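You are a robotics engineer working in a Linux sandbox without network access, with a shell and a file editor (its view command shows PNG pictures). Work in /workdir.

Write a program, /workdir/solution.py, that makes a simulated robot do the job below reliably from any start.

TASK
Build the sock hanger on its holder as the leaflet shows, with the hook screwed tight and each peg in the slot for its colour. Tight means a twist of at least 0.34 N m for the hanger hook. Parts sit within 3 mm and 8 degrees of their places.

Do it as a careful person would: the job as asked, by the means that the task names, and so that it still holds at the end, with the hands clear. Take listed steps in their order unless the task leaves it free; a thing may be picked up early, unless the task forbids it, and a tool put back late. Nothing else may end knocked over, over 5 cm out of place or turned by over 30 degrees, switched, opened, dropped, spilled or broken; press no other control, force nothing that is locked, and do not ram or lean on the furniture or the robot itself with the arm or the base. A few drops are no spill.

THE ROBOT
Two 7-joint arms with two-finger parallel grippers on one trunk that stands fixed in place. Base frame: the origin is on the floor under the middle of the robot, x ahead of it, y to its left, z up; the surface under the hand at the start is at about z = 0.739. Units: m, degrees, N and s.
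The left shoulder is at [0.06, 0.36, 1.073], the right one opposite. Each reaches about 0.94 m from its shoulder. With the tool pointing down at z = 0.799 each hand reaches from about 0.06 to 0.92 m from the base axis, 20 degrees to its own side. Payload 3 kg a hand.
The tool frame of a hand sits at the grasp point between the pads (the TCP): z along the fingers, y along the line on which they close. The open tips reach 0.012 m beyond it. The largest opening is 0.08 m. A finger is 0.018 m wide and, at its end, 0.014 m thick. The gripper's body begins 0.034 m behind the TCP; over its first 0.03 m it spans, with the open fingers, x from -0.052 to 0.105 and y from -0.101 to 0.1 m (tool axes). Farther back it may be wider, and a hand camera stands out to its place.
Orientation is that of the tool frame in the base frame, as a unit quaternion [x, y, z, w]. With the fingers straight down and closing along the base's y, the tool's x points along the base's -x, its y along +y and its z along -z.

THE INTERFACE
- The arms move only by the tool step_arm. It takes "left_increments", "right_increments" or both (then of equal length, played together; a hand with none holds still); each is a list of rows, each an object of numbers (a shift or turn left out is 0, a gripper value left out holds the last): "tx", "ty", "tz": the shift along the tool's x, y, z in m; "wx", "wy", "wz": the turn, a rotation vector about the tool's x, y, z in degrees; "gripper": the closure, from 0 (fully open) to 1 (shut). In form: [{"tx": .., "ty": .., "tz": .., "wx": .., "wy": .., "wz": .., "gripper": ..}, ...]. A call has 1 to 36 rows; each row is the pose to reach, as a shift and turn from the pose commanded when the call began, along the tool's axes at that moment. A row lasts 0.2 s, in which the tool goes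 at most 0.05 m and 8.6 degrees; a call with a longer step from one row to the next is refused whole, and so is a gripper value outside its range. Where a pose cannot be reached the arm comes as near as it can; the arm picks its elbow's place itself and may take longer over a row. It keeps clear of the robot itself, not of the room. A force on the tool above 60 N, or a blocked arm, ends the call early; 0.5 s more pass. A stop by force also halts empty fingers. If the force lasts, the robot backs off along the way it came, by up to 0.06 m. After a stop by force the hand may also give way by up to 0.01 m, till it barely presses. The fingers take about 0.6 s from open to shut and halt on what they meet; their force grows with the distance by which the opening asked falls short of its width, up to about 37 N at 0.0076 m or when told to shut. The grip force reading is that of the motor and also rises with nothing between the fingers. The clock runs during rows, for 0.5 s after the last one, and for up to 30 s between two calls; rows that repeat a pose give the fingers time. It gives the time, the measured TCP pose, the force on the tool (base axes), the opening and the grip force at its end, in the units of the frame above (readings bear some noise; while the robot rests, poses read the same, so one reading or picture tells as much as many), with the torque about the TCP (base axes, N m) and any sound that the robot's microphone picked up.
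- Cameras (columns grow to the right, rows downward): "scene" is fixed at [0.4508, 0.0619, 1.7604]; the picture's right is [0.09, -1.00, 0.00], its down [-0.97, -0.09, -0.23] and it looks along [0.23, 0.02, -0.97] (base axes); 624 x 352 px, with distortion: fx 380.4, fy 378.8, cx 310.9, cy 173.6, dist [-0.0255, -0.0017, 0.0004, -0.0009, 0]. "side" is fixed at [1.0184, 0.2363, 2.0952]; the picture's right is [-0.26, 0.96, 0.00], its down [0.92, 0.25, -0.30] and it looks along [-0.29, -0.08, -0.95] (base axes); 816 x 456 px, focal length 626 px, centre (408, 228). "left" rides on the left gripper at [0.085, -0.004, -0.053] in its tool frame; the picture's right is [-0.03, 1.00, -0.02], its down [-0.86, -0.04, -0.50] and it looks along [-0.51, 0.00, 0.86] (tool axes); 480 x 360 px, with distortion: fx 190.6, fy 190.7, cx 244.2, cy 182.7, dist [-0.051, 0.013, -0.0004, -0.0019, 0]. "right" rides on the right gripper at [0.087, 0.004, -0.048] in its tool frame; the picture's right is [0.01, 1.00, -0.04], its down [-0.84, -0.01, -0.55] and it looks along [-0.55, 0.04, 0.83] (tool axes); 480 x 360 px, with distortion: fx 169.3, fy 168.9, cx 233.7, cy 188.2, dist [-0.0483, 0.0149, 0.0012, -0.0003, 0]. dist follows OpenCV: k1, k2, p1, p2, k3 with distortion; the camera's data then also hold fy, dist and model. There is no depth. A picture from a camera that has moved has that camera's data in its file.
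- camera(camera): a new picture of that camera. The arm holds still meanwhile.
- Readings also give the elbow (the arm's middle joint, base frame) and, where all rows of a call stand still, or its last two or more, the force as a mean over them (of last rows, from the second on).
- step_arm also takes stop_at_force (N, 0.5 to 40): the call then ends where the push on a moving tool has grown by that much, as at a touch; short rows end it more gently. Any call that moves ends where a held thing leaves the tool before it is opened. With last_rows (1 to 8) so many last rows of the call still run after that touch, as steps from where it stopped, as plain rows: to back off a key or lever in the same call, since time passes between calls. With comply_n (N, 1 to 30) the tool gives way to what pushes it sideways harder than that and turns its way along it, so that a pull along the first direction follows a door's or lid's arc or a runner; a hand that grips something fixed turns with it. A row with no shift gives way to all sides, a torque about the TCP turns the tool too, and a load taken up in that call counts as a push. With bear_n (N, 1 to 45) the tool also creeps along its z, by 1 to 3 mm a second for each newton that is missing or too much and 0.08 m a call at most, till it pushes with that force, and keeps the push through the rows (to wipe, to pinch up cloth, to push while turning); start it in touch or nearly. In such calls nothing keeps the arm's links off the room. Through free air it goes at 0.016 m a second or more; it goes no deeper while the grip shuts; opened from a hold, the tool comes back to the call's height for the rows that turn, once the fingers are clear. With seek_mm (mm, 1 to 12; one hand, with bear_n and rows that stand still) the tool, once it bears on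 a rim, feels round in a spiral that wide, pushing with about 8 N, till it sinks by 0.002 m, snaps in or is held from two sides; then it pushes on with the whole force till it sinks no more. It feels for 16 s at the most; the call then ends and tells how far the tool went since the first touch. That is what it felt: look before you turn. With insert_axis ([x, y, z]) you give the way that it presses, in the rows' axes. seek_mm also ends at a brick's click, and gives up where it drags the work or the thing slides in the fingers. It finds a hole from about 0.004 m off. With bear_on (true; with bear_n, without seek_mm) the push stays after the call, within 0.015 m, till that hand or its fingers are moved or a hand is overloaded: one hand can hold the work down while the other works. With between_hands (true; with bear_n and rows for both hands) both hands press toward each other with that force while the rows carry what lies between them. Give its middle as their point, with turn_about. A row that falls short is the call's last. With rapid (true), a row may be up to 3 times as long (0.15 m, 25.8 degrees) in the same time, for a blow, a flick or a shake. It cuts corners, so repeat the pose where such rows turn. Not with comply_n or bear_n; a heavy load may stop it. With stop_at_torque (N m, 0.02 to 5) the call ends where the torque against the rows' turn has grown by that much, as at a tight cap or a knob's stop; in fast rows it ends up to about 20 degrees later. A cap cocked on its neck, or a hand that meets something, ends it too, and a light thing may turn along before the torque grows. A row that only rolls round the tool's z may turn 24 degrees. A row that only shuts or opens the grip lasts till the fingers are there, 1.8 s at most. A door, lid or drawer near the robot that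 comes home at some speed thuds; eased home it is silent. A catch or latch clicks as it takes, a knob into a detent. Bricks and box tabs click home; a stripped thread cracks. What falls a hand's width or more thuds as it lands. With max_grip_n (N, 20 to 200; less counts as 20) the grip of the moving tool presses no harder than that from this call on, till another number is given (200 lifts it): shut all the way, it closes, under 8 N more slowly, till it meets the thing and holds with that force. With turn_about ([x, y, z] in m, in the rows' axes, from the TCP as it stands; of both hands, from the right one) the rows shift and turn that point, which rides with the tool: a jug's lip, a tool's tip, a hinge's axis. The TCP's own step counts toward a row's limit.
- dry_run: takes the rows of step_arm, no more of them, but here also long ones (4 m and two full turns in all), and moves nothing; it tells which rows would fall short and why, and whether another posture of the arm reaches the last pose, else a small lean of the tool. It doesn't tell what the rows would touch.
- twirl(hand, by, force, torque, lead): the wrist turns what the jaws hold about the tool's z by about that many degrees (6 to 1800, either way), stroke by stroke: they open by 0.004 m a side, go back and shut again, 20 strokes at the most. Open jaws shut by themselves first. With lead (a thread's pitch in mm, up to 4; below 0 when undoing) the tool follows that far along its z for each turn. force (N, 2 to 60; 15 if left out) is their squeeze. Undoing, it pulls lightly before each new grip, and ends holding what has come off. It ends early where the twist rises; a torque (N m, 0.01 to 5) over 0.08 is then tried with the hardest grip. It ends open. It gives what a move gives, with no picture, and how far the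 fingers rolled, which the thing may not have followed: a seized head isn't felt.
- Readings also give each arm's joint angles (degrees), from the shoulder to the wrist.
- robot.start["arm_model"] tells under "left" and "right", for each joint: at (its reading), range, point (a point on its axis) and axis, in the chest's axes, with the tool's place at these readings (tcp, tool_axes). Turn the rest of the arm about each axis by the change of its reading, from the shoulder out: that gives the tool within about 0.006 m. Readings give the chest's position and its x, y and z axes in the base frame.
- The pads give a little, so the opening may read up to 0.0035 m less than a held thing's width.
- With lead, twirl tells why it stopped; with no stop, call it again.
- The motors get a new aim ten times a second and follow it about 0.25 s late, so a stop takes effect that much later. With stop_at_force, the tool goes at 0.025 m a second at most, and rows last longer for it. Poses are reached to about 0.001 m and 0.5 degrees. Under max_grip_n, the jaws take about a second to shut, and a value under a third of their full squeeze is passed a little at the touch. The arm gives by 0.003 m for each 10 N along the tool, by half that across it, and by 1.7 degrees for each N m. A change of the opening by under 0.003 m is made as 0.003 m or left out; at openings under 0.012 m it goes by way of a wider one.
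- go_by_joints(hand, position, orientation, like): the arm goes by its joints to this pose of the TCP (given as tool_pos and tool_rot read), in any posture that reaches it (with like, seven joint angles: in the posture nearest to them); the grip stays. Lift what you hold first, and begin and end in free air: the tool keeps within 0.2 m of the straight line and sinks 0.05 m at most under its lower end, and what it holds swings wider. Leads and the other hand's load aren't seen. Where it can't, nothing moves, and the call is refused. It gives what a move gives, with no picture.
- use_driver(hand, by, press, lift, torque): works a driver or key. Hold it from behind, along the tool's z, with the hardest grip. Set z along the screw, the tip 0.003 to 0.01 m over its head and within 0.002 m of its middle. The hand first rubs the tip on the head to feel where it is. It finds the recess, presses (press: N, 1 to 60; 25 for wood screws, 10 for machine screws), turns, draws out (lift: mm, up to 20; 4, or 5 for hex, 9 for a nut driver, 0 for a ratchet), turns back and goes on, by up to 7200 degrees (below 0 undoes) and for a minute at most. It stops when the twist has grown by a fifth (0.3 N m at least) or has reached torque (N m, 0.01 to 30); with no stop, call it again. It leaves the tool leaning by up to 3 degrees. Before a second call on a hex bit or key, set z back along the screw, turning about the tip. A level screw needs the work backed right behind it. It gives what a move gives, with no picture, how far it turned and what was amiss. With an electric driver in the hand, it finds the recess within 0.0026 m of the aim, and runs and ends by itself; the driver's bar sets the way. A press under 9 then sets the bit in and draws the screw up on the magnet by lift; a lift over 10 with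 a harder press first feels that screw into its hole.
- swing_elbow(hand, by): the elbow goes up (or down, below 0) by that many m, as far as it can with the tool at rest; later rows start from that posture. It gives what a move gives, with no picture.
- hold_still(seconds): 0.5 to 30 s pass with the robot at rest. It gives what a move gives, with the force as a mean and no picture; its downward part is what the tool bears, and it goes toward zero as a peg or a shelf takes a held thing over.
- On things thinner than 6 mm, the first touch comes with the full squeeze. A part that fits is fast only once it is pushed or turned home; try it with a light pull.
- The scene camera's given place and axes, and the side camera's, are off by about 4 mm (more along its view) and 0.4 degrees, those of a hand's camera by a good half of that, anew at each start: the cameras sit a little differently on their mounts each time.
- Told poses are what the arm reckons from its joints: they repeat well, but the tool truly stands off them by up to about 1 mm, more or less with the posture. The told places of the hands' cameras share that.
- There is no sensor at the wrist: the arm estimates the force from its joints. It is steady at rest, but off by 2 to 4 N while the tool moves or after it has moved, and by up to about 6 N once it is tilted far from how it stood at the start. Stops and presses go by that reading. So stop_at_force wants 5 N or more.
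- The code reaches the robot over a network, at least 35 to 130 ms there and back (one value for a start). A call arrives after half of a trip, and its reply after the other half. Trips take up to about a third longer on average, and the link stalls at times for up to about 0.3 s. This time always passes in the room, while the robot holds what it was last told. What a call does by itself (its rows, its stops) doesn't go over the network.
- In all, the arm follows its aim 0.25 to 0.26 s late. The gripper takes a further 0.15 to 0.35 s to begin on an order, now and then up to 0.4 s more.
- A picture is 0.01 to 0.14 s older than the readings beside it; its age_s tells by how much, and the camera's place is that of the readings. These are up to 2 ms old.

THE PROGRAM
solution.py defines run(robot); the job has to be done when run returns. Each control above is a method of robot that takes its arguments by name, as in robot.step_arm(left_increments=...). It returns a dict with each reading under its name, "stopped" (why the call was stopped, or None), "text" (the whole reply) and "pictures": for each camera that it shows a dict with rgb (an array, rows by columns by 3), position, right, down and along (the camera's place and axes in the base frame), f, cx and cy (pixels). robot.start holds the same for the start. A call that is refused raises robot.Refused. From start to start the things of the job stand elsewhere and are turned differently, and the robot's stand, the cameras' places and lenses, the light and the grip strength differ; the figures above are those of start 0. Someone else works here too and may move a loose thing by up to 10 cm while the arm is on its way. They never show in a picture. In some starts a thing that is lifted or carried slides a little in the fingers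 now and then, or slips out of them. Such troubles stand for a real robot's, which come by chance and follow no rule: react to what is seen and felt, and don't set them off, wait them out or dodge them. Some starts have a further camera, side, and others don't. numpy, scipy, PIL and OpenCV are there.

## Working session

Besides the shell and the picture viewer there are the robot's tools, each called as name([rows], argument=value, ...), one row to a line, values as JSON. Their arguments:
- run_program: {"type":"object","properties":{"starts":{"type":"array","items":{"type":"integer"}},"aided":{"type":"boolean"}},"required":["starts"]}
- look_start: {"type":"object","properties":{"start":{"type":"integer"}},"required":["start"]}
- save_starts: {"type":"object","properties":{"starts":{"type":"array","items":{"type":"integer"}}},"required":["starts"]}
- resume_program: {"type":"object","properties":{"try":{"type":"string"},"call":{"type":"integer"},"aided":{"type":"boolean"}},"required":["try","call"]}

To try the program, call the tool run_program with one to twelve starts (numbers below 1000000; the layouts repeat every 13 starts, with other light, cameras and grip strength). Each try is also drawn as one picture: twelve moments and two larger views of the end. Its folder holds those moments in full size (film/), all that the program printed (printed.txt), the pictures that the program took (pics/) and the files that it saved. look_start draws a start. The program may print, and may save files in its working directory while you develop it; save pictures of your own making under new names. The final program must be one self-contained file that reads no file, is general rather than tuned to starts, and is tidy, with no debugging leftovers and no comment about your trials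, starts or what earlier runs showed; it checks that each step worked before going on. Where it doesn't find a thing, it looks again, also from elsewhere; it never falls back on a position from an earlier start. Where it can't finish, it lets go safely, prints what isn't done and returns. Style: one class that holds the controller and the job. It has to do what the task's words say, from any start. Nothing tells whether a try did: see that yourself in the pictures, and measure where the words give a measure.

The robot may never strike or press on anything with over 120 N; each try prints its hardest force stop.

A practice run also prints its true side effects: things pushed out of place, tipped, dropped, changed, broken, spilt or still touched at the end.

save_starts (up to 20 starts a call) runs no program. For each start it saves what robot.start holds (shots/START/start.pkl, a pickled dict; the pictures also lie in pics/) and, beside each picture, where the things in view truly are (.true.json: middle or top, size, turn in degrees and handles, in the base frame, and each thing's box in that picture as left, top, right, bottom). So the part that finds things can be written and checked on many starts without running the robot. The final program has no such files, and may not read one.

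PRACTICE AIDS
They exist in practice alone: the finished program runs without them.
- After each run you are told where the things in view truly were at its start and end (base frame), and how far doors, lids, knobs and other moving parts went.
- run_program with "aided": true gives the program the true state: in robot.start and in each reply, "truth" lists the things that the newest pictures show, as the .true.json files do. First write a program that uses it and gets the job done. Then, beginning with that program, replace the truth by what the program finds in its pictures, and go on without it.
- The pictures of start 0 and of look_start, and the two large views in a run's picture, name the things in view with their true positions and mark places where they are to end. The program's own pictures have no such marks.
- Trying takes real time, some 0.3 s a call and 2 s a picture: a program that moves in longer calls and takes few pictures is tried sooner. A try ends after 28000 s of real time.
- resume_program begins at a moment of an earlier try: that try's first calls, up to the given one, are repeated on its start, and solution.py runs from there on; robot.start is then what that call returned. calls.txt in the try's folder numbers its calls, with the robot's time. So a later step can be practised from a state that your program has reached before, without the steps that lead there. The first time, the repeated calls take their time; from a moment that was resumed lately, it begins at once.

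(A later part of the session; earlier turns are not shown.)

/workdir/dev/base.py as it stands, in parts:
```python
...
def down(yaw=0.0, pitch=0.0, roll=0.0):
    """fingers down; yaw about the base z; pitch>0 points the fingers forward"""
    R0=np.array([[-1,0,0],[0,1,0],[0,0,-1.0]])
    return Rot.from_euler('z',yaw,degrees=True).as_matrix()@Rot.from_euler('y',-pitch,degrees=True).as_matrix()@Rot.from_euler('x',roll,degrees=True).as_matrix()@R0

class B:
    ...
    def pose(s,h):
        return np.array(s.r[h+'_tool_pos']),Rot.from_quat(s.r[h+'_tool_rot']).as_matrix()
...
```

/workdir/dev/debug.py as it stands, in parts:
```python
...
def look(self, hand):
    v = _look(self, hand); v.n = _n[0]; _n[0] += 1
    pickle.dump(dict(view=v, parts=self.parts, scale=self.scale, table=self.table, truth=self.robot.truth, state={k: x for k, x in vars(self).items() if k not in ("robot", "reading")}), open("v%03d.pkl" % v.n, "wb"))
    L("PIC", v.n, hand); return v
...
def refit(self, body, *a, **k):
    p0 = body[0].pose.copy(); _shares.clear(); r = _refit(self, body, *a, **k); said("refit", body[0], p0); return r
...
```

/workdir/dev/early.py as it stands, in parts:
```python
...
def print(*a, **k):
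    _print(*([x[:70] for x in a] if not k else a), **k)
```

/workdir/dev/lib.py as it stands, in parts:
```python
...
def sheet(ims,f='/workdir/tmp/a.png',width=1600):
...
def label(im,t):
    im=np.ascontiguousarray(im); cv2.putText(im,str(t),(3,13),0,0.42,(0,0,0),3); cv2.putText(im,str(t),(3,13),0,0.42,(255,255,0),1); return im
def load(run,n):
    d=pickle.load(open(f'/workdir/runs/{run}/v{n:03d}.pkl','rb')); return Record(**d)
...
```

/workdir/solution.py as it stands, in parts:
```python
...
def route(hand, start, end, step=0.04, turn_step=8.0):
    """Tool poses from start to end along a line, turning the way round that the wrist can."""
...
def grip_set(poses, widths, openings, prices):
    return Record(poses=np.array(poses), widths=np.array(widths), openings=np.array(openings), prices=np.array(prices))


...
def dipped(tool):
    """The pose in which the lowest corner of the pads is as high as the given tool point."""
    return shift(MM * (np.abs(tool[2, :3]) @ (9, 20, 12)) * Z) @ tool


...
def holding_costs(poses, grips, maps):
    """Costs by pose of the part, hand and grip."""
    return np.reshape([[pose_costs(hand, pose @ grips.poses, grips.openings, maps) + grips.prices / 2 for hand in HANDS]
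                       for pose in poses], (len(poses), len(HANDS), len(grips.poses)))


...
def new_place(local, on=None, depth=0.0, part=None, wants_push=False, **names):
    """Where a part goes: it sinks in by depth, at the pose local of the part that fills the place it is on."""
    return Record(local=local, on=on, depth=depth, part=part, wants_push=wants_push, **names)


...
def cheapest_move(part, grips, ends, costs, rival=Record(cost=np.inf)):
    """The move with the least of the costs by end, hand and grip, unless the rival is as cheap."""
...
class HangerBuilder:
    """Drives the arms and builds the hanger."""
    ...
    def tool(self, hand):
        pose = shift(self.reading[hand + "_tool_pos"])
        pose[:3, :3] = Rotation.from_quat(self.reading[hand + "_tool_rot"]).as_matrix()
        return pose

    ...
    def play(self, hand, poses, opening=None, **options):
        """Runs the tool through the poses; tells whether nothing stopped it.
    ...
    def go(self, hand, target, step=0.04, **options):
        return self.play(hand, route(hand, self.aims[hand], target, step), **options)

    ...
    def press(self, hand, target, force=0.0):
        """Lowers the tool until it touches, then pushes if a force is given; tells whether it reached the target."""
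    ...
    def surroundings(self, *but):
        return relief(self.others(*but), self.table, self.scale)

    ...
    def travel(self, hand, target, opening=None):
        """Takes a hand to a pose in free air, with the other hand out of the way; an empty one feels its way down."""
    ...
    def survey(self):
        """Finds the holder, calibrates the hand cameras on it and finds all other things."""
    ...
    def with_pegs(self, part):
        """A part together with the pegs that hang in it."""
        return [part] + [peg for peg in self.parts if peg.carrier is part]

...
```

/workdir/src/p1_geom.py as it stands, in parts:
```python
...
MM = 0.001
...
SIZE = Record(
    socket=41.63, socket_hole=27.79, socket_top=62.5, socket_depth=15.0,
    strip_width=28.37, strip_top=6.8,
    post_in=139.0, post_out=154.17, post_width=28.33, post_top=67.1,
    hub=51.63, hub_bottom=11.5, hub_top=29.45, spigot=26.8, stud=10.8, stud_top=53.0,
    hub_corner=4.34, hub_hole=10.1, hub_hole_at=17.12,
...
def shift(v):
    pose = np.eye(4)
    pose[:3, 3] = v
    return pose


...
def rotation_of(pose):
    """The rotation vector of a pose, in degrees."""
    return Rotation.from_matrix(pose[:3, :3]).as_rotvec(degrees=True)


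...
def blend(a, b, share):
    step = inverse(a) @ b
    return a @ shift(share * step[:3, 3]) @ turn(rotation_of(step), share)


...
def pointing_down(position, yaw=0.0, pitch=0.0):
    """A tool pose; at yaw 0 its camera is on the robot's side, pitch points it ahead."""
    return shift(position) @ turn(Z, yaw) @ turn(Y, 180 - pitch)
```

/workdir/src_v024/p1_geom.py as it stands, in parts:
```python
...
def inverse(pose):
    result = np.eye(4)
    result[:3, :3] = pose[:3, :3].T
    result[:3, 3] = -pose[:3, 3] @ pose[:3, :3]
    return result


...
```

```bash
cd /workdir && dev/ln 039_start107 1830 2075 190
```

```text
 PIC 97 right
 refit rack 0.93 n224 /1 d [ 0.4 0.1 -0. ] [0. 0. 0.2] (824.0 -203.8 730.4|y58.6 t0.0) 
 #803 r 1r g28 [ 819.4 -255.3 883.9] F [0.2, 0.1, 1.2] Tz 0.07 w28.3/0 t1345 
 #804 r 1r [ 820.7 -254.5 864.8] F [0.4, -0.2, -0.5] Tz 0.17 w28.3/0 t1346 
 #805 r 8r {'saf': 9} [ 820.7 -254.7 824.6] F [0.0, 0.9, -0.2] Tz 0.01 w28.3/0 t1348 
 #806 r 1r g0 [ 820.8 -254.7 824.4] F [-0.1, 1.0, -0.4] Tz 0.02 w18.3/42 t1349 
 #807 r 8r [ 820.5 -254.9 908.9] F [1.2, -0.3, -1.9] Tz 0.15 w18.3/42 t1351 
 travel right (790.6 82.4 873.8|y-121.4 t180.0)
 #808 r 14r [800.2 -48.8 947. ] F [-0.2, 0.5, -1.0] Tz -0.05 w18.3/42 t1353 {'right hand out of reach, approached as far as the arm can': 'row 8 (row 8: the arm is stretched; short by 0.02 m
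 #809 r 9r [799.3 -45.8 947.6] F [0.8, 0.1, 0.0] Tz 0.04 w18.3/42 t1354 {'right hand out of reach, approached as far as the arm can': 'row 3 (row 3: the arm is stretched; short by 0.029 m an
 =travel False 
 #810 r 1r g40 [799.2 -45.9 947.6] F [0.8, 0.1, 0.1] Tz 0.07 w40.3/0 t1356 {'heard': 'thud'}
 DROP peg blue
 #811 r 1r g0 [799.2 -45.9 947.6] F [0.8, 0.1, 0.1] Tz 0.06 w0.0/30 t1357 
 =deliver False 
 #812 r 1r g0 [799.2 -45.9 947.6] F [0.8, 0.1, 0.1] Tz 0.05 w0.0/30 t1358 
 #813 r 1r g28 [799.3 -45.9 947.6] F [0.7, 0.1, 0.1] Tz 0.05 w28.0/0 t1359 
 #814 r 4r [797.2 -46.2 959.5] F [-0.5, -0.4, -0.5] Tz 0.04 w28.0/0 t1360 {'right hand out of reach, approached as far as the arm can': 'row 2 (row 2: the arm is stretched; short by 0.01 m a
 search peg/blue(799.2 -45.9 934.0|y58.5 t0.1)
 look_at [ 0.7992 -0.0459 0.7304] 0.3 -70
 travel left (762.3 55.4 910.3|y110.0 t180.0) 0.08
 #815 r 17r [ 551.4 -660.2 1060.6] F [-1.4, 1.8, 0.1] Tz -0.07 w28.0/0 t1364 
 #816 l 19r g80 [762.6 56. 910.3] F [-0.2, -1.1, 0.1] Tz -0.12 w79.8/0 t1368 
 PIC 98 left
 look_at [ 0.7992 -0.0459 0.7304] 0.3 70
 travel right (777.0 -107.0 940.3|y-110.0 t180.0) 0.08
 #818 l 19r [ 550.4 659.7 1059.8] F [0.1, -1.2, 0.2] Tz -0.04 w79.8/0 t1373 
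 #819 r 16r g80 [ 777.5 -107.7 939.9] F [0.5, -0.5, 0.1] Tz 0.12 w79.8/0 t1377 
 PIC 99 right
 look_at [ 0.7987 -0.0456 0.7119] 0.16 -110
 travel right (763.8 -65.7 844.9|y30.0 t170.0) 0.08
 #821 r 18r g80 [764.2 -65.8 870.2] F [-1.6, -0.8, -1.2] Tz 0.13 w79.8/0 t1382 
 #822 r 6r {'saf': 12} [763.5 -66.1 844.4] F [-0.3, -1.1, 1.4] Tz 0.15 w79.8/0 t1384 
 PIC 100 right
 look_at [ 0.7987 -0.0456 0.7119] 0.16 0
 travel right (755.7 -45.6 883.6|y180.0 t180.0) 0.08
 #824 r 20r g80 [758.8 -52.4 878.6] F [-2.0, 0.5, 1.8] Tz 0.06 w79.8/0 t1388 
 #825 r 9r g80 [756. -45.5 883.4] F [-0.9, 1.6, -0.3] Tz -0.04 w79.8/0 t1391 
 PIC 101 right
 look_at [ 0.7987 -0.0456 0.7119] 0.16 110
 travel right (798.7 -81.8 830.6|y-90.0 t170.0) 0.08
 #827 r 14r g80 [798.2 -81.8 870.5] F [-2.4, 1.7, 0.3] Tz 0.02 w79.8/0 t1394 
 #828 r 8r {'saf': 12} [798.1 -81.5 830.4] F [-0.3, 0.7, 2.0] Tz 0.16 w79.8/0 t1396 
 PIC 102 right
 take_note peg/blue(799.4 -46.0 804.3|y124.6 t0.0) view102
 =search True cpu4.4
 inspect
 look_at [0.7193 0.0735 0.8104] 0.22 0 -10
 travel right (662.9 73.5 929.0|y180.0 t180.0) 0.08
 #830 r 18r g80 [662.7 73.5 929.2] F [-2.7, 1.6, 1.4] Tz 0.02 w79.8/0 t1404 
 PIC 103 right
 refit holder 0.81 n138 /3 d [-0.1 -0.2 0. ] [-0. 0. -0.1] (719.2 73.3 730.4|y43.8 t0.0) 
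 refit hub 0.92 n47 /3 d [0.2 0.4 0. ] [0. 0. 2.] (719.6 73.4 782.9|y46.0 t0.0) TRUE d[ 0.4 -0.4 0.8] y136.0 t0
 refit arm 0.89 n202 /8 d [-0.5 -0.3 -0. ] [-0. -0. -0.] (775.2 135.3 800.6|y48.2 t0.0) TRUE d[ 0.8 -0.3 -0.2] y48.0 t0
 refit arm 0.90 n286 /8 d [-0.3 -1.5 -0. ] [-0. -0. 1.] (655.8 129.2 800.6|y138.8 t0.0) TRUE d[ 0.2 -0.2 -0.2] y139.0 t0
 refit arm 0.93 n249 /8 d [ 1.9 -1.5 -0. ] [ 0. -0. 1.9] (661.3 11.7 800.6|y-132.3 t0.0) TRUE d[ 0.7 -0.7 -0.2] y-132.0 t0
 refit arm 0.83 n197 /8 d [3.6 3.8 0. ] [-0. -0. 3.5] (781.7 18.0 800.6|y-40.3 t0.0) TRUE d[ 1.3 -0. -0.2] y-41.0 t0
 =inspect None cpu2.1
=advance None cpu7.6
advance [4]
 make_room []
 =next_move move[7.2 right peg/blue(799.4 -46.0 804.3|y124.6 t0.0) grip(0.0 0.0 15.0|y120.0 t170.0) end(654.7 4.4 832.8|y47.7 t0.0) final=blue peg of arm 3] 
 travel right (799.4 -46.0 879.3|y-115.4 t170.0) 0.08
 #832 r 14r g80 [798.8 -46. 879.7] F [0.3, 0.3, 0.0] Tz 0.04 w79.8/0 t1410 
 PIC 104 right
 refit peg 0.68 n66 /1 d [ 0.4 -0.2 -0. ] [-0. -0. 1.8] (799.8 -46.2 804.3|y126.5 t0.0) TRUE d[0.2 0.2 1.3] y59.0 t0
 #834 r 1r g28 [798.6 -46.2 879.3] F [-0.3, 0.1, -0.4] Tz 0.03 w27.7/0 t1412 
 #835 r 2r [799.9 -46.3 859.4] F [-1.6, 0.6, -0.7] Tz -0.02 w27.7/0 t1412 
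 #836 r 9r {'saf': 9} [800.4 -46.4 819.4] F [-1.4, 1.0, -0.4] Tz 0.1 w27.7/0 t1415 
 #837 r 1r g0 [800.4 -46.3 819.4] F [-1.3, 1.3, 0.1] Tz 0.2 w18.3/42 t1416 
 #838 r 3r [800. -46.1 843.7] F [-0.1, 0.7, 1.3] Tz 0.15 w18.3/42 t1417 
 travel right (654.7 4.4 929.9|y167.7 t170.0)
 #839 r 16r [654.3 4. 930.1] F [-1.6, 0.1, 0.0] Tz 0.08 w18.3/42 t1421 
 PIC 105 right
 refit arm 0.93 n252 /8 d [ 0. 0. -0.] [-0. 0. 0.1] (661.4 11.7 800.6|y-132.3 t0.0) TRUE d[ 0.6 -0.7 -0.2] y-132.0 t0
 #841 r 2r [654.4 4.1 930.4] F [-1.6, 0.0, -0.2] Tz 0.1 w18.3/42 t1422 
 =aim (654.8 4.4 847.8|y167.7 t170.0) 
 insert_peg move[7.2 right peg/blue(654.4 4.1 915.4|y47.7 t0.1) grip(0.0 0.0 15.0|y120.0 t170.0) end(654.8 4.4 832.8|y47.7 t0.0) final=blue peg of arm 3] (654.8 4.4 847.8|y167.7 t170.0)
 #842 r 13r {'saf': 7} [654.7 4. 912.7] F [-1.3, 0.2, 0.6] Tz -0.04 w18.3/42 t1424 STOP r6 force
 #843 r 4r [655.9 3. 918.8] F [-1.5, 1.3, -0.9] Tz 0.02 w18.3/42 t1426 
 #844 r 11r {'saf': 7} [656.7 2.9 906. ] F [-1.2, 1.6, -0.6] Tz -0.03 w18.3/42 t1427 STOP r5 force
 bear_down right (656.0 3.2 851.8|y167.7 t170.0) 48
 #845 r 2r {'saf': 25} [655.8 4. 905.9] F [-2.3, 0.5, 8.4] Tz -0.01 w18.3/42 t1428 
 #846 r 2r {'saf': 25} [655.6 3.8 905.9] F [-2.4, 0.6, 16.2] Tz 0.0 w18.3/42 t1429 
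 #847 r 2r {'saf': 25} [655. 4.2 905.8] F [-2.2, -0.3, 23.7] Tz 0.07 w18.3/42 t1430 
 #848 r 2r {'saf': 25} [654.9 4.1 904.5] F [-2.0, 0.8, 29.5] Tz 0.14 w18.3/42 t1431 
 #849 r 2r {'saf': 25} [654.3 3.6 901.5] F [-1.9, 0.5, 32.6] Tz -0.01 w18.3/42 t1432 
 #850 r 2r {'saf': 25} [654.1 4. 896.5] F [-1.4, 0.3, 31.7] Tz 0.04 w18.8/42 t1433 
 #851 r 2r {'saf': 25} [654. 3.5 895.3] F [-2.4, -0.8, 38.2] Tz -0.09 w18.3/42 t1434 
 #852 r 2r {'saf': 25} [653.7 3.5 894.8] F [-0.9, -1.6, 44.3] Tz -0.22 w18.3/42 t1435 
 #853 r 1r {'saf': 25} [653.8 3.5 894.4] F [-1.6, -2.2, 47.8] Tz -0.29 w18.3/42 t1436 
 #854 r 1r [653.3 3.8 894.3] F [0.6, 1.0, 2.2] Tz -0.11 w18.3/42 t1436 
 =bear_down False 
 =insert_peg True 
 =insert True 
 =deliver True 
 #855 r 1r g28 [653. 3.8 892.9] F [-1.1, -0.1, 1.6] Tz 0.1 w28.4/0 t1438 
 #856 r 4r [652.5 3.9 937.9] F [0.4, -0.3, -0.3] Tz 0.1 w28.4/0 t1439 
 PIC 106 right
 height_in_place peg/blue(653.5 3.9 879.3|y46.9 t0.9) blue peg of arm 3 view106
 refit arm 0.89 n230 /8 d [-0.2 -0.2 0. ] [-0. 0. 0.1] (661.2 11.5 800.6|y-132.2 t0.0) TRUE d[ 0.8 -0.5 -0.2] y-132.0 t0
 refit peg 0.52 n48 /19 d [0. 0. 0.] [ 0. 0. -0.] (653.5 3.9 879.3|y46.9 t0.9) TRUE d[ 1.1 -0.2 10.3] y-28.0 t2
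 look_at [0.6546 0.0042 0.8238] 0.16 0
 travel right (659.6 4.2 912.4|y180.0 t180.0) 0.08
 #858 r 5r g80 [659.8 4.7 913. ] F [-0.9, 1.0, 0.0] Tz 0.12 w79.9/0 t1441 
 PIC 107 right
 height_in_place peg/blue(653.5 3.9 879.3|y46.9 t0.9) blue peg of arm 3 view107
 refit arm 0.89 n219 /8 d [ 0.1 0. -0. ] [-0. 0. -0.1] (661.3 11.5 800.6|y-132.3 t0.0) TRUE d[ 0.7 -0.5 -0.2] y-132.0 t0
 refit peg 0.65 n60 /19 d [ 1.1 -0. 7.9] [ 1.2 0.8 -179.2] (654.7 3.9 887.3|y-132.3 t0.0) TRUE d[0.3 0.1 2.3] y-28.0 t2
 =height_in_place 0.06345 
 push_home peg/blue(654.7 3.9 887.3|y-132.3 t0.0) blue peg of arm 3
 travel right (654.7 4.2 932.3|y-170.0 t180.0) 0
 #860 r 2r g0 [654.9 3.9 932.5] F [-1.5, -0.6, -0.8] Tz -0.03 w0.0/30 t1443 
 work_in right (654.7 4.2 846.2|y-170.0 t180.0) 48
 #861 r 17r {'saf': 7} [655.1 4.3 912.9] F [-0.7, -0.2, 0.7] Tz 0.02 w0.0/29 t1445 STOP r6 force
 bear_down right (654.7 4.2 846.2|y-170.0 t180.0) 48
 #862 r 2r {'saf': 25} [653.8 3.9 907.9] F [-0.1, -0.6, -0.6] Tz 0.03 w0.0/29 t1446 
 #863 r 2r {'saf': 25} [653.6 4.1 903.2] F [-1.0, -0.8, 0.5] Tz 0.24 w0.0/30 t1447 
 #864 r 2r {'saf': 25} [653.9 3.9 898.2] F [-1.1, -0.8, 1.4] Tz 0.12 w0.0/30 t1448 
 #865 r 2r {'saf': 25} [654.3 4.1 898.1] F [-1.3, -0.7, 8.4] Tz 0.13 w0.0/30 t1449 
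 #866 r 2r {'saf': 25} [654.4 4.2 898. ] F [-2.1, -1.1, 16.5] Tz 0.11 w0.0/30 t1450 
 #867 r 2r {'saf': 25} [654.4 4.2 898. ] F [-2.8, -1.3, 24.6] Tz 0.15 w0.0/30 t1451 
 #868 r 2r {'saf': 25} [654.4 4.1 897.9] F [-3.4, -1.1, 32.1] Tz 0.18 w0.0/30 t1452 
 #869 r 2r {'saf': 25} [654.3 4.2 897.8] F [-4.0, -1.8, 39.7] Tz 0.08 w0.0/30 t1453 
 #870 r 2r {'saf': 25} [653.6 4.3 897.6] F [-3.3, -2.2, 44.7] Tz 0.11 w0.0/29 t1454 
 #871 r 1r [653.3 4.1 897.8] F [-0.7, -0.9, 2.7] Tz 0.04 w0.0/29 t1454 
 =bear_down False 
 =press False 
 feel_in right
 #872 r 3r {'bear_n': 10, 'seek_mm': 4, 'insert_axis': [0.022091135705874683, -0.006882315496477967, 0.9997322718891448]} [652.7 4.3 898.1] F [-2.3, -1.7, 10.2] Tz 0.2 w0.0/29 t1471 {'the ri
 #873 r 1r [652.4 3.7 898.1] F [-0.5, -1.1, 3.4] Tz 0.15 w0.0/30 t1472 
 #874 r 10r {'saf': 7} [652.6 3.6 898.1] F [0.7, 0.2, 1.6] Tz 0.13 w0.0/30 t1473 STOP r2 force
 bear_down right (652.4 3.7 846.2|y-170.0 t180.0) 48
 #875 r 2r {'saf': 25} [652.1 4.1 898.2] F [0.8, -1.2, 8.8] Tz 0.15 w0.0/30 t1474 
 #876 r 2r {'saf': 25} [652.6 4.4 898. ] F [0.6, -1.1, 16.5] Tz 0.15 w0.0/29 t1475 
 #877 r 2r {'saf': 25} [652.3 4.3 897.9] F [1.5, 0.0, 24.6] Tz 0.11 w0.0/29 t1476 
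 #878 r 2r {'saf': 25} [651.9 4.2 898. ] F [1.0, -0.2, 32.9] Tz 0.13 w0.0/30 t1477 
 #879 r 2r {'saf': 25} [651.8 3.9 897.8] F [0.2, -0.5, 40.6] Tz 0.1 w0.0/29 t1478 
 #880 r 2r {'saf': 25} [651.5 4.2 897.7] F [0.0, -1.9, 45.3] Tz 0.14 w0.0/30 t1479 
 #881 r 1r [650.9 4.5 898. ] F [1.2, -0.5, 3.8] Tz 0.12 w0.0/30 t1480 
 =bear_down False 
 =press False 
 =work_in False 
 #882 r 3r [654.2 4.6 932.1] F [0.1, -1.8, 0.4] Tz 0.02 w0.0/29 t1481 
 look_at [0.6547 0.0042 0.8238] 0.16 60
 travel right (657.2 8.5 912.4|y-120.0 t180.0) 0.08
 #883 r 11r g80 [656.9 9. 911.5] F [-1.1, -1.0, 0.4] Tz 0.17 w79.9/0 t1484 
 PIC 108 right
 height_in_place peg/blue(654.7 3.9 887.3|y-132.3 t0.0) blue peg of arm 3 view108
 refit arm 0.79 n122 /8 d [-0.9 0.8 -0. ] [ 0. -0. -1.2] (660.4 12.3 800.6|y-133.5 t0.0) TRUE d[ 0.6 -0.3 -0.2] y-133.0 t0
 refit peg 0.65 n34 /19 d [ -1. 1.2 -60.9] [ 0. -0. -1.2] (653.6 5.1 826.4|y-133.5 t0.0) TRUE d[23.4 23.9 -2.8] y-133.0 t0
 refit arm 0.67 n120 /8 d [ 0. -0. 0.] [ 0. -0. -0.] (660.4 12.2 800.6|y-133.5 t0.0) TRUE d[ 0.6 -0.2 -0.2] y-133.0 t0
 push_home peg/blue(653.6 5.1 826.4|y-133.5 t0.0) blue peg of arm 3
 travel right (653.7 5.1 932.3|y-170.0 t180.0) 0
 #885 r 7r g0 [652.9 5.5 931.5] F [0.3, -0.9, -1.6] Tz 0.18 w0.0/33 t1487 
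 work_in right (653.7 5.1 846.2|y-170.0 t180.0) 48
 #886 r 17r {'saf': 7} [654.2 4.9 898.1] F [-1.5, -2.0, 2.0] Tz 0.25 w0.0/33 t1489 STOP r9 force
 bear_down right (653.7 5.1 846.2|y-170.0 t180.0) 48
 #887 r 2r {'saf': 25} [653.3 5.6 898.1] F [-0.9, -2.7, 9.0] Tz 0.2 w0.0/32 t1490 
 #888 r 2r {'saf': 25} [653.7 5.6 898. ] F [-2.3, -2.8, 17.2] Tz 0.13 w0.0/33 t1491 
 #889 r 2r {'saf': 25} [653.4 5.8 897.9] F [-2.2, -3.5, 24.8] Tz 0.17 w0.0/32 t1492 
 #890 r 2r {'saf': 25} [653.1 5.7 897.9] F [-1.5, -2.7, 32.7] Tz 0.16 w0.0/33 t1493 
 #891 r 2r {'saf': 25} [652.8 5.6 897.8] F [-2.2, -3.1, 40.7] Tz 0.15 w0.0/33 t1494 
 #892 r 2r {'saf': 25} [652.8 5.5 897.7] F [-3.1, -3.7, 45.6] Tz 0.19 w0.0/33 t1495 
 #893 r 1r [651.9 5.6 897.8] F [-1.8, -2.2, 3.7] Tz 0.16 w0.0/33 t1496 
 =bear_down False 
 =press False 
 feel_in right
 #894 r 3r {'bear_n': 10, 'seek_mm': 4, 'insert_axis': [0.0275149380430979, -0.0023873390171477798, 0.9996185416432115]} [651.3 5.3 898.1] F [-2.5, -0.8, 8.2] Tz 0.23 w0.0/32 t1512 {'the rig
 #895 r 1r [650.8 5.3 898.2] F [-0.4, -0.4, 3.3] Tz 0.03 w0.0/33 t1513 
 #896 r 10r {'saf': 7} [650.9 5.6 898.2] F [0.1, -0.1, 0.6] Tz 0.07 w0.0/33 t1514 STOP r3 force
 bear_down right (650.8 5.3 846.2|y-170.0 t180.0) 48
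 #897 r 2r {'saf': 25} [651.3 5.4 898.3] F [-0.8, 0.0, 7.0] Tz -0.02 w0.0/32 t1515 
 #898 r 2r {'saf': 25} [651.5 5.2 898.2] F [0.8, 1.6, 14.2] Tz -0.04 w0.0/32 t1516 
 #899 r 2r {'saf': 25} [651.2 5.4 898.1] F [0.3, 0.6, 22.2] Tz -0.04 w0.0/32 t1517 
 #900 r 2r {'saf': 25} [651. 5.4 898. ] F [-0.5, -0.1, 30.3] Tz -0.02 w0.0/32 t1518 
 #901 r 2r {'saf': 25} [651. 5.3 897.8] F [-1.1, -0.4, 38.2] Tz -0.02 w0.0/32 t1519 
 #902 r 2r {'saf': 25} [650.8 5. 897.6] F [-1.4, -0.6, 44.5] Tz -0.02 w0.0/33 t1520 
 #903 r 1r {'saf': 25} [650.5 4.8 897.4] F [-0.8, 0.1, 45.6] Tz 0.01 w0.0/32 t1521 
 #904 r 1r [650.6 4.8 897.6] F [-0.9, 0.3, 2.9] Tz 0.09 w0.0/33 t1522 
 =bear_down False 
 =press False 
 =work_in False 
 #905 r 3r [653.5 5.2 932.4] F [-0.9, -0.1, -0.5] Tz 0.17 w0.0/32 t1523 
 look_at [0.6537 0.0051 0.8238] 0.16 -60
 travel right (656.2 0.8 912.4|y120.0 t180.0) 0.08
 #906 r 9r g80 [656.1 0.5 911.3] F [-0.1, 1.7, 1.2] Tz 0.11 w79.9/0 t1525 
 PIC 109 right
 height_in_place peg/blue(653.6 5.1 826.4|y-133.5 t0.0) blue peg of arm 3 view109
 refit arm 0.92 n232 /8 d [-1.5 1.6 -0. ] [-0. -0. -0.9] (658.9 13.9 800.6|y-134.4 t0.0) TRUE d[ 0.1 -0.9 -0.2] y-135.0 t0
 refit peg 0.49 n45 /19 d [0. 0. 0.] [0. 0. 0.] (653.6 5.1 826.4|y-133.5 t0.0) TRUE d[22.4 24.9 -2.8] y-134.0 t0
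 =sits False cpu3.3
 search peg/blue(653.6 5.1 826.4|y-133.5 t0.0)
 look_at [0.6536 0.0051 0.7304] 0.3 -70
 travel right (631.4 66.2 940.3|y110.0 t180.0) 0.08
 #908 r 4r g80 [631.2 65.5 938.9] F [-2.2, 0.2, 1.0] Tz 0.12 w79.9/0 t1527 
```

```bash
cd /workdir && cat dev/slips.py; python dev/slips.py | tail -40; grep -n "rack" src/p1_geom.py src/p2_shapes.py; ls runs | cut -c1-3 | uniq -c | tr '\n' ' '
```

```text
import glob,re
tot={}
g=lambda p,l:(re.search(p,l) or [''])[0]
for f in sorted(glob.glob('/workdir/runs/*/log.txt')):
    L=open(f).read().split('\n'); cur=('?',0);t0=[]
    for n,l in enumerate(L):
        m=re.match(r'\s*lift_out move\[[-\d.]+ (\w+) (\w+)/',l)
        if m: cur=(m[2],n); tot[m[2]]=tot.get(m[2],0)+1; t0=[re.search(r' t(\d+) ',x) for x in L[n-6:n] if re.search(r' t(\d+) ',x)]
        if 'left the tool' in l:
            ctx=[x.split()[0] for x in L[cur[1]:n] if re.match(r'\s*(lift_out|travel|insert|screw|swing)',x)]
            note=[x.strip()[10:60] for x in L[n:n+200] if 'take_note' in x][:1]
            print(f.split('/')[3],cur[0],ctx[-1:],g(r'\d+r',l),g(r'\[[^]]*\]',l),g(r'row \d+',l),'dt',int(re.search(r' t(\d+) ',l)[1])-int(t0[-1][1]) if t0 else None,note)
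print(tot)
020_start7 hub ['travel'] 15r [740.8 115.4 831.7] row 15 dt 7 ['hub/teal(630.5 80.5 770.9|y157.2 t132.3) view30']
023_start20 ? ['travel'] 1r [903.1 171.3 762. ] row 1 dt None ['hook/teal(709.5 558.4 758.8|y-18.8 t107.5) view28']
023_start20 peg ['lift_out'] 8r [ 642.6 -158.3  878.4] row 6 dt 2 ['peg/yellow(641.6 -158.9 809.7|y19.5 t0.0) view61']
023_start23 arm ['travel'] 20r [706.8 124.1 886.6] row 12 dt 4 ['arm/white(717.9 138.8 748.4|y-75.6 t0.0) view44']
023_start24 peg ['travel'] 12r [ 770.9 -292.7  947.7] row 7 dt 84 ['peg/blue(694.2 -295.6 749.5|y3.3 t85.3) view77']
025_start24 arm ['travel'] 20r [588.3  79.8 789.4] row 1 dt 2 ['arm/white(588.8 47.2 739.2|y-89.8 t0.0) view30']
026_start24 arm ['travel'] 16r [670.6 -78.  859.1] row 4 dt 3 []
028_start24 peg ['lift_out'] 8r [ 814.  -384.4  887.1] row 6 dt 1 ['peg/yellow(815.0 -383.9 817.4|y81.1 t0.0) view59']
029_start12 hook ['travel'] 3r [691.4 238.9 833.4] row 3 dt 116 []
030_start12 arm ['travel'] 20r [594.5 224.9 893.7] row 4 dt 3 ['arm/white(611.1 230.3 758.4|y-65.5 t179.2) view27']
030_start2 arm ['lift_out'] 3r [547.9 277.2 786.5] row 3 dt 2 ['arm/white(571.1 257.7 739.1|y-39.1 t0.0) view29']
032_start63 peg ['travel'] 20r [ 783.8 -209.6  951.8] row 12 dt 5 ['peg/blue(844.4 -246.8 750.5|y45.8 t85.5) view73']
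033_start72 arm ['lift_out'] 3r [757.2 355.1 777.2] row 3 dt 1 ['arm/white(793.5 354.7 742.2|y-0.5 t89.5) view38']
034_start78 arm ['travel'] 20r [671.3 287.  887.2] row 11 dt 4 ['arm/white(704.1 297.5 761.0|y-58.0 t179.0) view29']
034_start87 peg ['lift_out'] 8r [ 564.6 -266.   901.2] row 8 dt 2 ['peg/yellow(563.0 -265.3 805.7|y-94.3 t0.0) view66']
034_start89 arm ['travel'] 11r [837.9 -76.7 802.5] row 1 dt 2 ['arm/white(870.3 -63.9 740.4|y15.0 t0.0) view24']
036_start85 arm ['travel'] 15r [777.2 240.  881.6] row 9 dt 4 ['arm/white(792.1 281.2 743.5|y41.7 t90.7) view32']
036_start85 arm ['travel'] 20r [830.1 290.5 860.5] row 3 dt 2 ['arm/white(814.0 259.3 755.3|y40.4 t179.4) view46']
038_start100 peg ['lift_out'] 8r [ 563.1 -265.2  887.6] row 7 dt 1 ['peg/yellow(563.3 -265.7 806.9|y162.4 t0.0) view61']
038_start101 arm ['travel'] 14r [703.3  91.6 899.6] row 8 dt 3 ['arm/white(694.2 175.2 756.6|y62.7 t89.6) view38']
038_start101 peg ['travel'] 13r [ 658.8 -143.6  959.9] row 7 dt 4 ['peg/yellow(645.9 -167.1 755.5|y134.1 t85.7) view75']
038_start90 peg ['travel'] 10r [700.7 -86.7 950. ] row 8 dt 5 ['peg/blue(817.8 -128.6 745.8|y-62.9 t86.0) view78']
038_start97 arm ['lift_out'] 3r [564.7 281.2 782.1] row 3 dt 1 ['arm/white(561.8 297.7 734.7|y98.4 t0.0) view35']
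039_start107 arm ['travel'] 16r [718.2 129.3 900.4] row 10 dt 4 ['arm/white(711.5 187.9 758.4|y20.3 t176.3) view23']
{'hub': 193, 'arm': 683, 'hook': 256, 'peg': 1271}
src/p1_geom.py:71:    rack_length=148.7, rack_width=91.7, rack_top=78.5, rack_board=7.0,
src/p1_geom.py:72:    rack_pitch=43.75, rack_row=45.8,
src/p1_geom.py:80:SYMMETRY = {"hub": 4, "arm": 1, "hook": 1, "peg": 2, "holder": 4, "rack": 2}
src/p2_shapes.py:101:def rack_model(s):
src/p2_shapes.py:102:    board = block(s.rack_length, s.rack_width, s.rack_top - s.rack_board, s.rack_top)
src/p2_shapes.py:103:    edges = [row for row in box_edges(*board, 0.5, 3.0, 4.0) if row[2] > s.rack_top - 1]
src/p2_shapes.py:104:    base = block(s.rack_length + 8, s.rack_width + 8, 0, 5)
src/p2_shapes.py:105:    return edges, [base, block(s.rack_length, s.rack_width, 0, s.rack_top)], [], []
src/p2_shapes.py:150:        "holder": holder_model, "hub": hub_model, "arm": arm_model, "rack": rack_model,
      8 020       1 021       1 022      10 023      10 024      10 025       8 026       1 027      10 028       8 029      10 030      12 031       8 032      10 033      12 034       4 036       4 037      12 038       6 039 
```

```bash
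cd /workdir/dev; export OMP_NUM_THREADS=1; rm -f ../tmp/a.png; cat > t1.py <<'E'
from lib import *
ims=[]
for run,n in (('038_start90',76),('038_start90',78),('032_start63',73),('023_start24',77)):
    v=load(run,n).view
    ims.append(label(cv2.resize(v.rgb,None,fx=1.6,fy=1.6,interpolation=cv2.INTER_CUBIC)[::-1,::-1],run))
sheet(ims)
E
python t1.py; python - <<'E'
import json
for x in json.load(open('/workdir/start0/pics/000_scene.json')).items(): pass
import glob
f=glob.glob('/workdir/shots/3/pics/*scene*.true.json')[0]
d=json.load(open(f)); print(set(x['name'] for x in (d if isinstance(d,list) else d['things'])))
E
ls /workdir/runs/039_start107/film
```

```text
{'hanger arm', 'hanger peg', 'hanger hub'}
00_0s.png
01_84s.png
02_130s.png
03_229s.png
04_323s.png
05_501s.png
06_693s.png
07_996s.png
08_1170s.png
09_1441s.png
10_1683s.png
11_1998s.png
```

View /workdir/tmp/a.png

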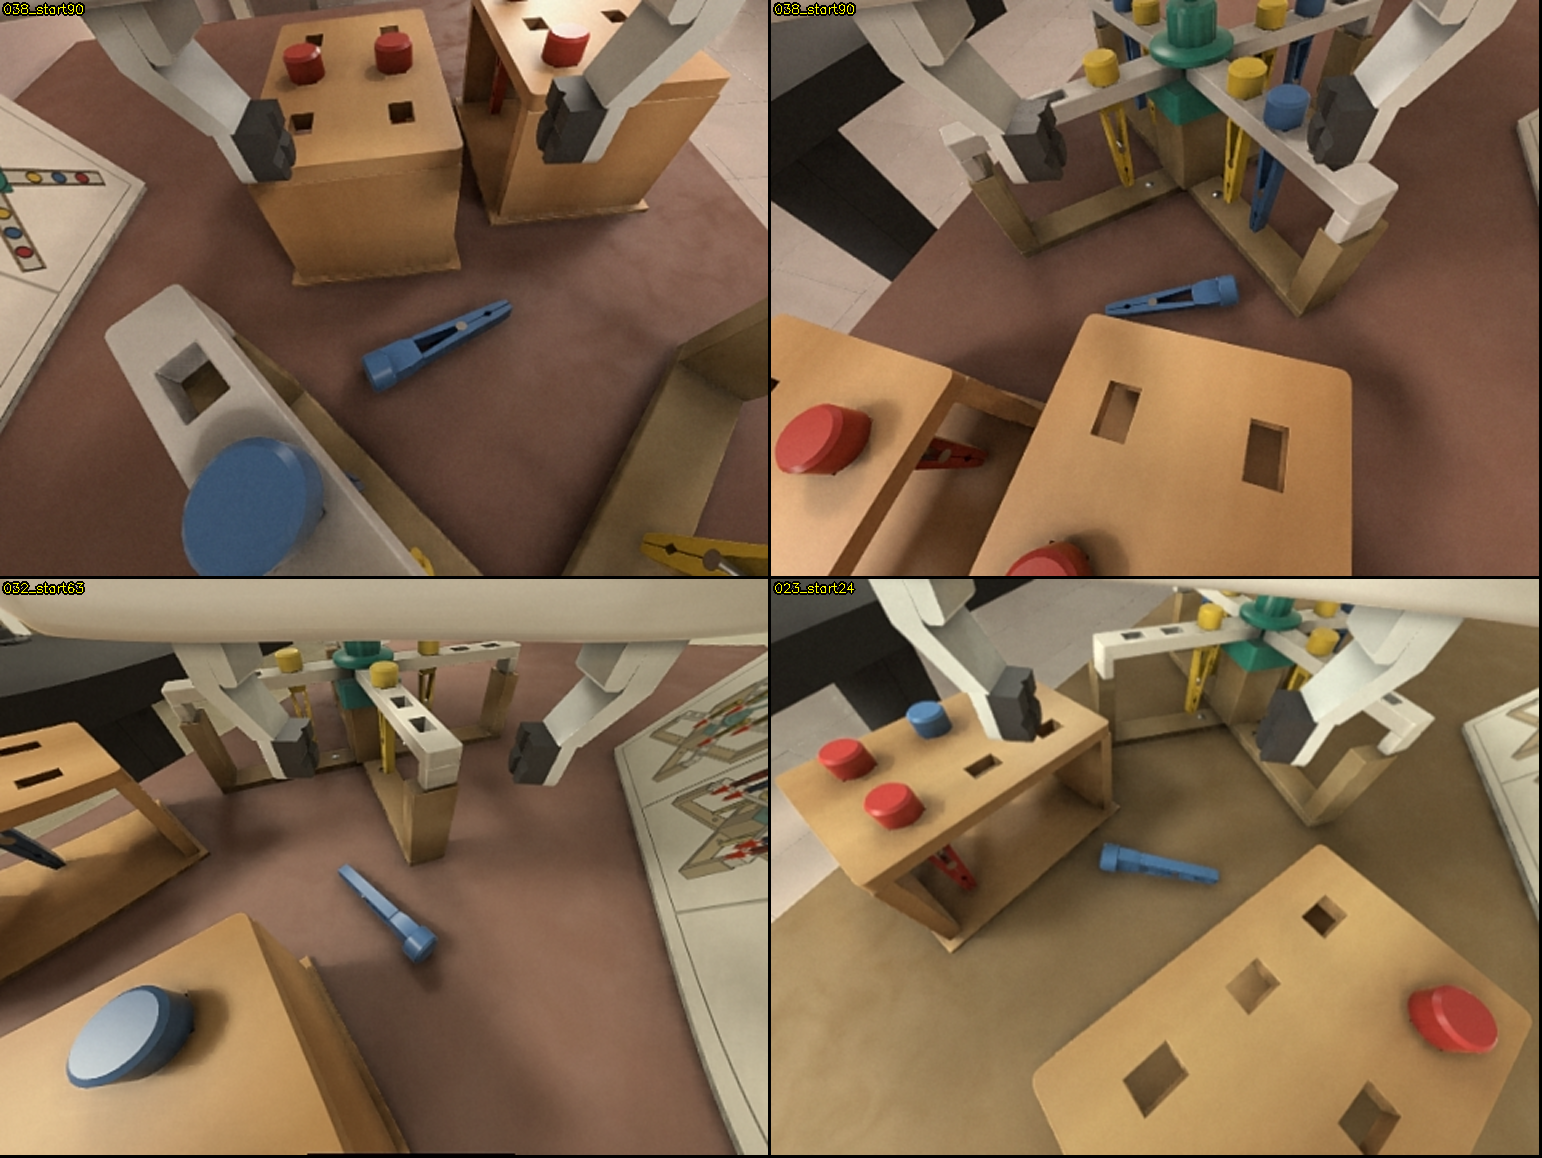

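```bash
cd /workdir && cp -r src src_v039
grep -n "def table_top" -A12 src/p4_find.py; grep -n "def pointing_down" -A5 src/p1_geom.py;  cat > dev/slide_test.py <<'E'

def build(self):
    self.survey()
    for rack in [p for p in self.parts if p.kind == "rack"]:
        near = rack.pose[0, 3] < self.holder.pose[0, 3] + 0.01
        for way, force in (((0, -0.08, 0), 8), ((0.04 * (-1 if near else 1), 0, 0), 8), ((0.04 * (1 if near else -1), 0.08, 0), 15)):
            body = self.with_pegs(rack); goal = shift(way) @ rack.pose
            poses = [dipped(pointing_down(self.scale * MM * SIZE.rack_top * Z, yaw, pitch)) for yaw in (30, -30, 150, -150) for pitch in (0, -15, 15, -30, 30)]
            grips = grip_set(poses, [0.07] * 20, [0.07] * 20, [0] * 20)
            costs = holding_costs([rack.pose, goal], grips, self.surroundings(*body)).max(0)
            move = cheapest_move(rack, grips, [(new_place(goal), np.eye(4))], costs[None])
            if np.isinf(move.cost): print("inf"); continue
            hand, target = move.hand, rack.pose @ move.grip
            self.travel(hand, shift(0.03 * Z) @ target, 0.07)
            self.press(hand, target)
            self.play(hand, [self.aims[hand]] * 3 + route(hand, self.aims[hand], shift(way) @ self.aims[hand], 6 * MM), bear_n=force)
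            F = self.reading[hand + "_ft_force"]
            self.aims[hand] = self.tool(hand)
            self.go(hand, shift(0.08 * Z) @ goal @ move.grip, 0.015)
            before = rack.pose
            ok = self.refit(body, [self.look(hand)], (3, 3, 0, 0, 0, 3), [blend(rack.pose, goal, t) for t in np.linspace(0, 1, 12)])
            print(ok, np.round(1000 * (rack.pose - before)[:2, 3]), round(rotation_of(rack.pose @ inverse(before))[2], 1), F)
HangerBuilder.build = build
E
cat src/p*.py dev/debug.py dev/slide_test.py > solution.py; python -c "import solution"
```

```text
400:def table_top(parts, centre, scale):
401-    """A map of where the table surely is: between the things that stand on it, and to the sides of its centre."""
402-    points = [apply(part.pose, scale * model(part.kind).points) for part in parts] + [centre + TABLE_SIDES]
403-    ground = np.zeros(np.int32(cells_of(AREA[1])), np.uint8)
404-    return cv2.fillConvexPoly(ground, cv2.convexHull(np.int32(cells_of(np.vstack(points))[:, ::-1])), 1)
405-
406-
407-def colour_at(views, point):
408-    """The white-balanced colour of a point, or None; of the views that show it, those with the least glare count."""
409-    patch = point + 2 * MM * np.array([X, Y, -X, -Y, 0 * X])
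410-    samples = [np.median(sample(view.rgb, project(view, patch)[0]), axis=0) * view.balance
411-               for view in views if in_sight(view, patch, [], 1.0).all()]
412-    samples.sort(key=lambda rgb: np.ptp(tint_of(rgb)))
147:def pointing_down(position, yaw=0.0, pitch=0.0):
148-    """A tool pose; at yaw 0 its camera is on the robot's side, pitch points it ahead."""
149-    return shift(position) @ turn(Z, yaw) @ turn(Y, 180 - pitch)
150-
151-
```

run_program(starts=[1,2,3], aided=true)

```text
start 1: the program ran to its end; ended at 159 s after 72 calls; force stops 0; side effects: none; picture: runs/040_start1/film.png
truly, at the start (base frame, m): hanger hub middle [0.57, 0.006, 0.759], turned -115.0 degrees; hanger arm middle [0.604, 0.226, 0.744], turned 10.0 degrees; hanger arm middle [0.73, 0.341, 0.744], turned -104.0 degrees; hanger arm middle [0.593, 0.365, 0.744], turned 54.0 degrees; hanger arm middle [0.758, 0.108, 0.744], turned -86.0 degrees; hanger peg middle [0.629, -0.137, 0.781], turned 108.0 degrees; hanger peg middle [0.702, -0.208, 0.781], turned 108.0 degrees; hanger peg middle [0.784, -0.134, 0.781], turned 104.0 degrees; hanger peg middle [0.657, -0.223, 0.781], turned 108.0 degrees; hanger peg middle [0.806, -0.221, 0.781], turned 104.0 degrees; hanger peg middle [0.643, -0.18, 0.781], turned 108.0 degrees; hanger peg middle [0.84, -0.166, 0.781], turned 104.0 degrees; hanger peg middle [0.795, -0.178, 0.781], turned 104.0 degrees; hanger peg middle [0.688, -0.165, 0.781], turned 108.0 degrees; hanger peg middle [0.83, -0.123, 0.781], turned 104.0 degrees; hanger peg middle [0.674, -0.123, 0.781], turned 108.0 degrees
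truly, at the end (base frame, m): hanger hub middle [0.57, 0.006, 0.759], turned -115.0 degrees; hanger arm middle [0.604, 0.226, 0.744], turned 10.0 degrees; hanger arm middle [0.73, 0.341, 0.744], turned -104.0 degrees; hanger arm middle [0.593, 0.365, 0.744], turned 54.0 degrees; hanger arm middle [0.758, 0.108, 0.744], turned -86.0 degrees; hanger peg middle [0.629, -0.136, 0.781], turned 108.0 degrees; hanger peg middle [0.702, -0.207, 0.781], turned 108.0 degrees; hanger peg middle [0.785, -0.135, 0.781], turned 104.0 degrees; hanger peg middle [0.657, -0.222, 0.781], turned 108.0 degrees; hanger peg middle [0.808, -0.222, 0.781], turned 104.0 degrees; hanger peg middle [0.643, -0.179, 0.781], turned 108.0 degrees; hanger peg middle [0.842, -0.167, 0.781], turned 104.0 degrees; hanger peg middle [0.797, -0.179, 0.781], turned 104.0 degrees; hanger peg middle [0.688, -0.164, 0.781], turned 108.0 degrees; hanger peg middle [0.831, -0.124, 0.781], turned 104.0 degrees; hanger peg middle [0.674, -0.122, 0.781], turned 108.0 degrees
True [  1. -78.] -0.0 [1.0, 2.8, 11.5]
True [40. -0.] 0.5 [-2.6, -0.4, 6.8]
True [-39.  77.] 0.1 [0.4, -1.7, 19.0]
True [  0. -79.] -0.1 [0.7, 2.0, 8.1]
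True [-40.  -0.] -0.4 [1.4, -1.1, 7.9]
True [39. 81.] 0.1 [-1.8, -5.3, 16.9]

start 2: the program ran to its end; ended at 173 s after 80 calls; force stops 0; side effects: none; picture: runs/040_start2/film.png
truly, at the start (base frame, m): hanger hub middle [0.923, 0.543, 0.763], turned 104.0 degrees; hanger arm middle [0.65, 0.357, 0.748], turned 82.0 degrees; hanger arm middle [0.772, 0.506, 0.748], turned -87.0 degrees; hanger arm middle [0.576, 0.253, 0.748], turned -40.0 degrees; hanger arm middle [0.702, 0.337, 0.748], turned 81.0 degrees; hanger peg middle [0.588, -0.095, 0.784], turned 95.0 degrees; hanger peg middle [0.637, -0.135, 0.784], turned 95.0 degrees; hanger peg middle [0.751, -0.102, 0.784], turned 57.0 degrees; hanger peg middle [0.634, -0.091, 0.784], turned 95.0 degrees; hanger peg middle [0.813, -0.09, 0.784], turned 57.0 degrees; hanger peg middle [0.592, -0.138, 0.784], turned 93.0 degrees; hanger peg middle [0.789, -0.126, 0.784], turned -123.0 degrees; hanger peg middle [0.765, -0.163, 0.784], turned 57.0 degrees; hanger peg middle [0.641, -0.178, 0.784], turned 95.0 degrees; hanger peg middle [0.727, -0.138, 0.784], turned 57.0 degrees; hanger peg middle [0.596, -0.182, 0.784], turned 95.0 degrees
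truly, at the end (base frame, m): hanger hub middle [0.923, 0.543, 0.763], turned 104.0 degrees; hanger arm middle [0.65, 0.357, 0.748], turned 82.0 degrees; hanger arm middle [0.772, 0.506, 0.748], turned -87.0 degrees; hanger arm middle [0.576, 0.253, 0.748], turned -40.0 degrees; hanger arm middle [0.702, 0.337, 0.748], turned 81.0 degrees; hanger peg middle [0.591, -0.093, 0.784], turned 94.0 degrees; hanger peg middle [0.639, -0.133, 0.784], turned 94.0 degrees; hanger peg middle [0.746, -0.099, 0.784], turned 57.0 degrees; hanger peg middle [0.636, -0.09, 0.784], turned 94.0 degrees; hanger peg middle [0.808, -0.088, 0.784], turned 57.0 degrees; hanger peg middle [0.594, -0.136, 0.784], turned 92.0 degrees; hanger peg middle [0.785, -0.124, 0.784], turned -123.0 degrees; hanger peg middle [0.761, -0.161, 0.784], turned 57.0 degrees; hanger peg middle [0.642, -0.176, 0.784], turned 94.0 degrees; hanger peg middle [0.723, -0.136, 0.784], turned 57.0 degrees; hanger peg middle [0.597, -0.179, 0.784], turned 94.0 degrees
True [ -0. -79.] -0.2 [2.2, 7.6, 8.0]
True [36.  0.] 0.1 [-1.1, -0.7, 6.1]
True [-40.  81.] 0.2 [4.8, -8.7, 14.4]
True [ -1. -79.] -0.4 [-1.0, 6.5, 5.9]
True [-38.   1.] -0.6 [2.6, -1.0, 8.6]
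True [41. 81.] 0.1 [-1.1, -6.4, 15.2]

start 3: the program ran to its end; ended at 163 s after 73 calls; force stops 0; side effects: none; picture: runs/040_start3/film.png
truly, at the start (base frame, m): hanger hub middle [0.835, 0.515, 0.758], turned -158.0 degrees; hanger arm middle [0.884, 0.251, 0.742], turned -165.0 degrees; hanger arm middle [0.635, 0.142, 0.742], turned 175.0 degrees; hanger arm middle [0.669, 0.292, 0.742], turned 12.0 degrees; hanger arm middle [0.784, 0.345, 0.742], turned -76.0 degrees; hanger peg middle [0.603, -0.166, 0.78], turned 74.0 degrees; hanger peg middle [0.624, -0.265, 0.78], turned 74.0 degrees; hanger peg middle [0.804, -0.192, 0.78], turned 59.0 degrees; hanger peg middle [0.636, -0.222, 0.78], turned 74.0 degrees; hanger peg middle [0.781, -0.23, 0.78], turned -119.0 degrees; hanger peg middle [0.591, -0.209, 0.78], turned 74.0 degrees; hanger peg middle [0.828, -0.153, 0.78], turned 59.0 degrees; hanger peg middle [0.821, -0.255, 0.78], turned 59.0 degrees; hanger peg middle [0.648, -0.178, 0.78], turned 74.0 degrees; hanger peg middle [0.868, -0.178, 0.78], turned 59.0 degrees; hanger peg middle [0.578, -0.252, 0.78], turned 74.0 degrees
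truly, at the end (base frame, m): hanger hub middle [0.835, 0.515, 0.758], turned -158.0 degrees; hanger arm middle [0.884, 0.251, 0.742], turned -165.0 degrees; hanger arm middle [0.635, 0.142, 0.742], turned 175.0 degrees; hanger arm middle [0.669, 0.292, 0.742], turned 12.0 degrees; hanger arm middle [0.784, 0.345, 0.742], turned -76.0 degrees; hanger peg middle [0.609, -0.164, 0.78], turned 75.0 degrees; hanger peg middle [0.631, -0.264, 0.78], turned 75.0 degrees; hanger peg middle [0.81, -0.186, 0.78], turned 59.0 degrees; hanger peg middle [0.643, -0.22, 0.78], turned 75.0 degrees; hanger peg middle [0.786, -0.225, 0.78], turned -119.0 degrees; hanger peg middle [0.597, -0.208, 0.78], turned 75.0 degrees; hanger peg middle [0.833, -0.148, 0.78], turned 59.0 degrees; hanger peg middle [0.827, -0.249, 0.78], turned 59.0 degrees; hanger peg middle [0.655, -0.177, 0.78], turned 75.0 degrees; hanger peg middle [0.873, -0.172, 0.78], turned 59.0 degrees; hanger peg middle [0.585, -0.251, 0.78], turned 75.0 degrees
True [  1. -79.] -0.0 [1.8, -0.9, 11.1]
True [40.  1.] 0.0 [-3.3, -1.2, 3.8]
True [-37.  82.] 0.2 [0.4, -1.9, 14.9]
True [  0. -81.] 0.4 [2.5, 1.0, 6.4]
True [-37.   0.] 0.0 [5.1, 0.4, 9.6]
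True [42. 80.] -0.1 [1.6, -3.1, 15.4]
```

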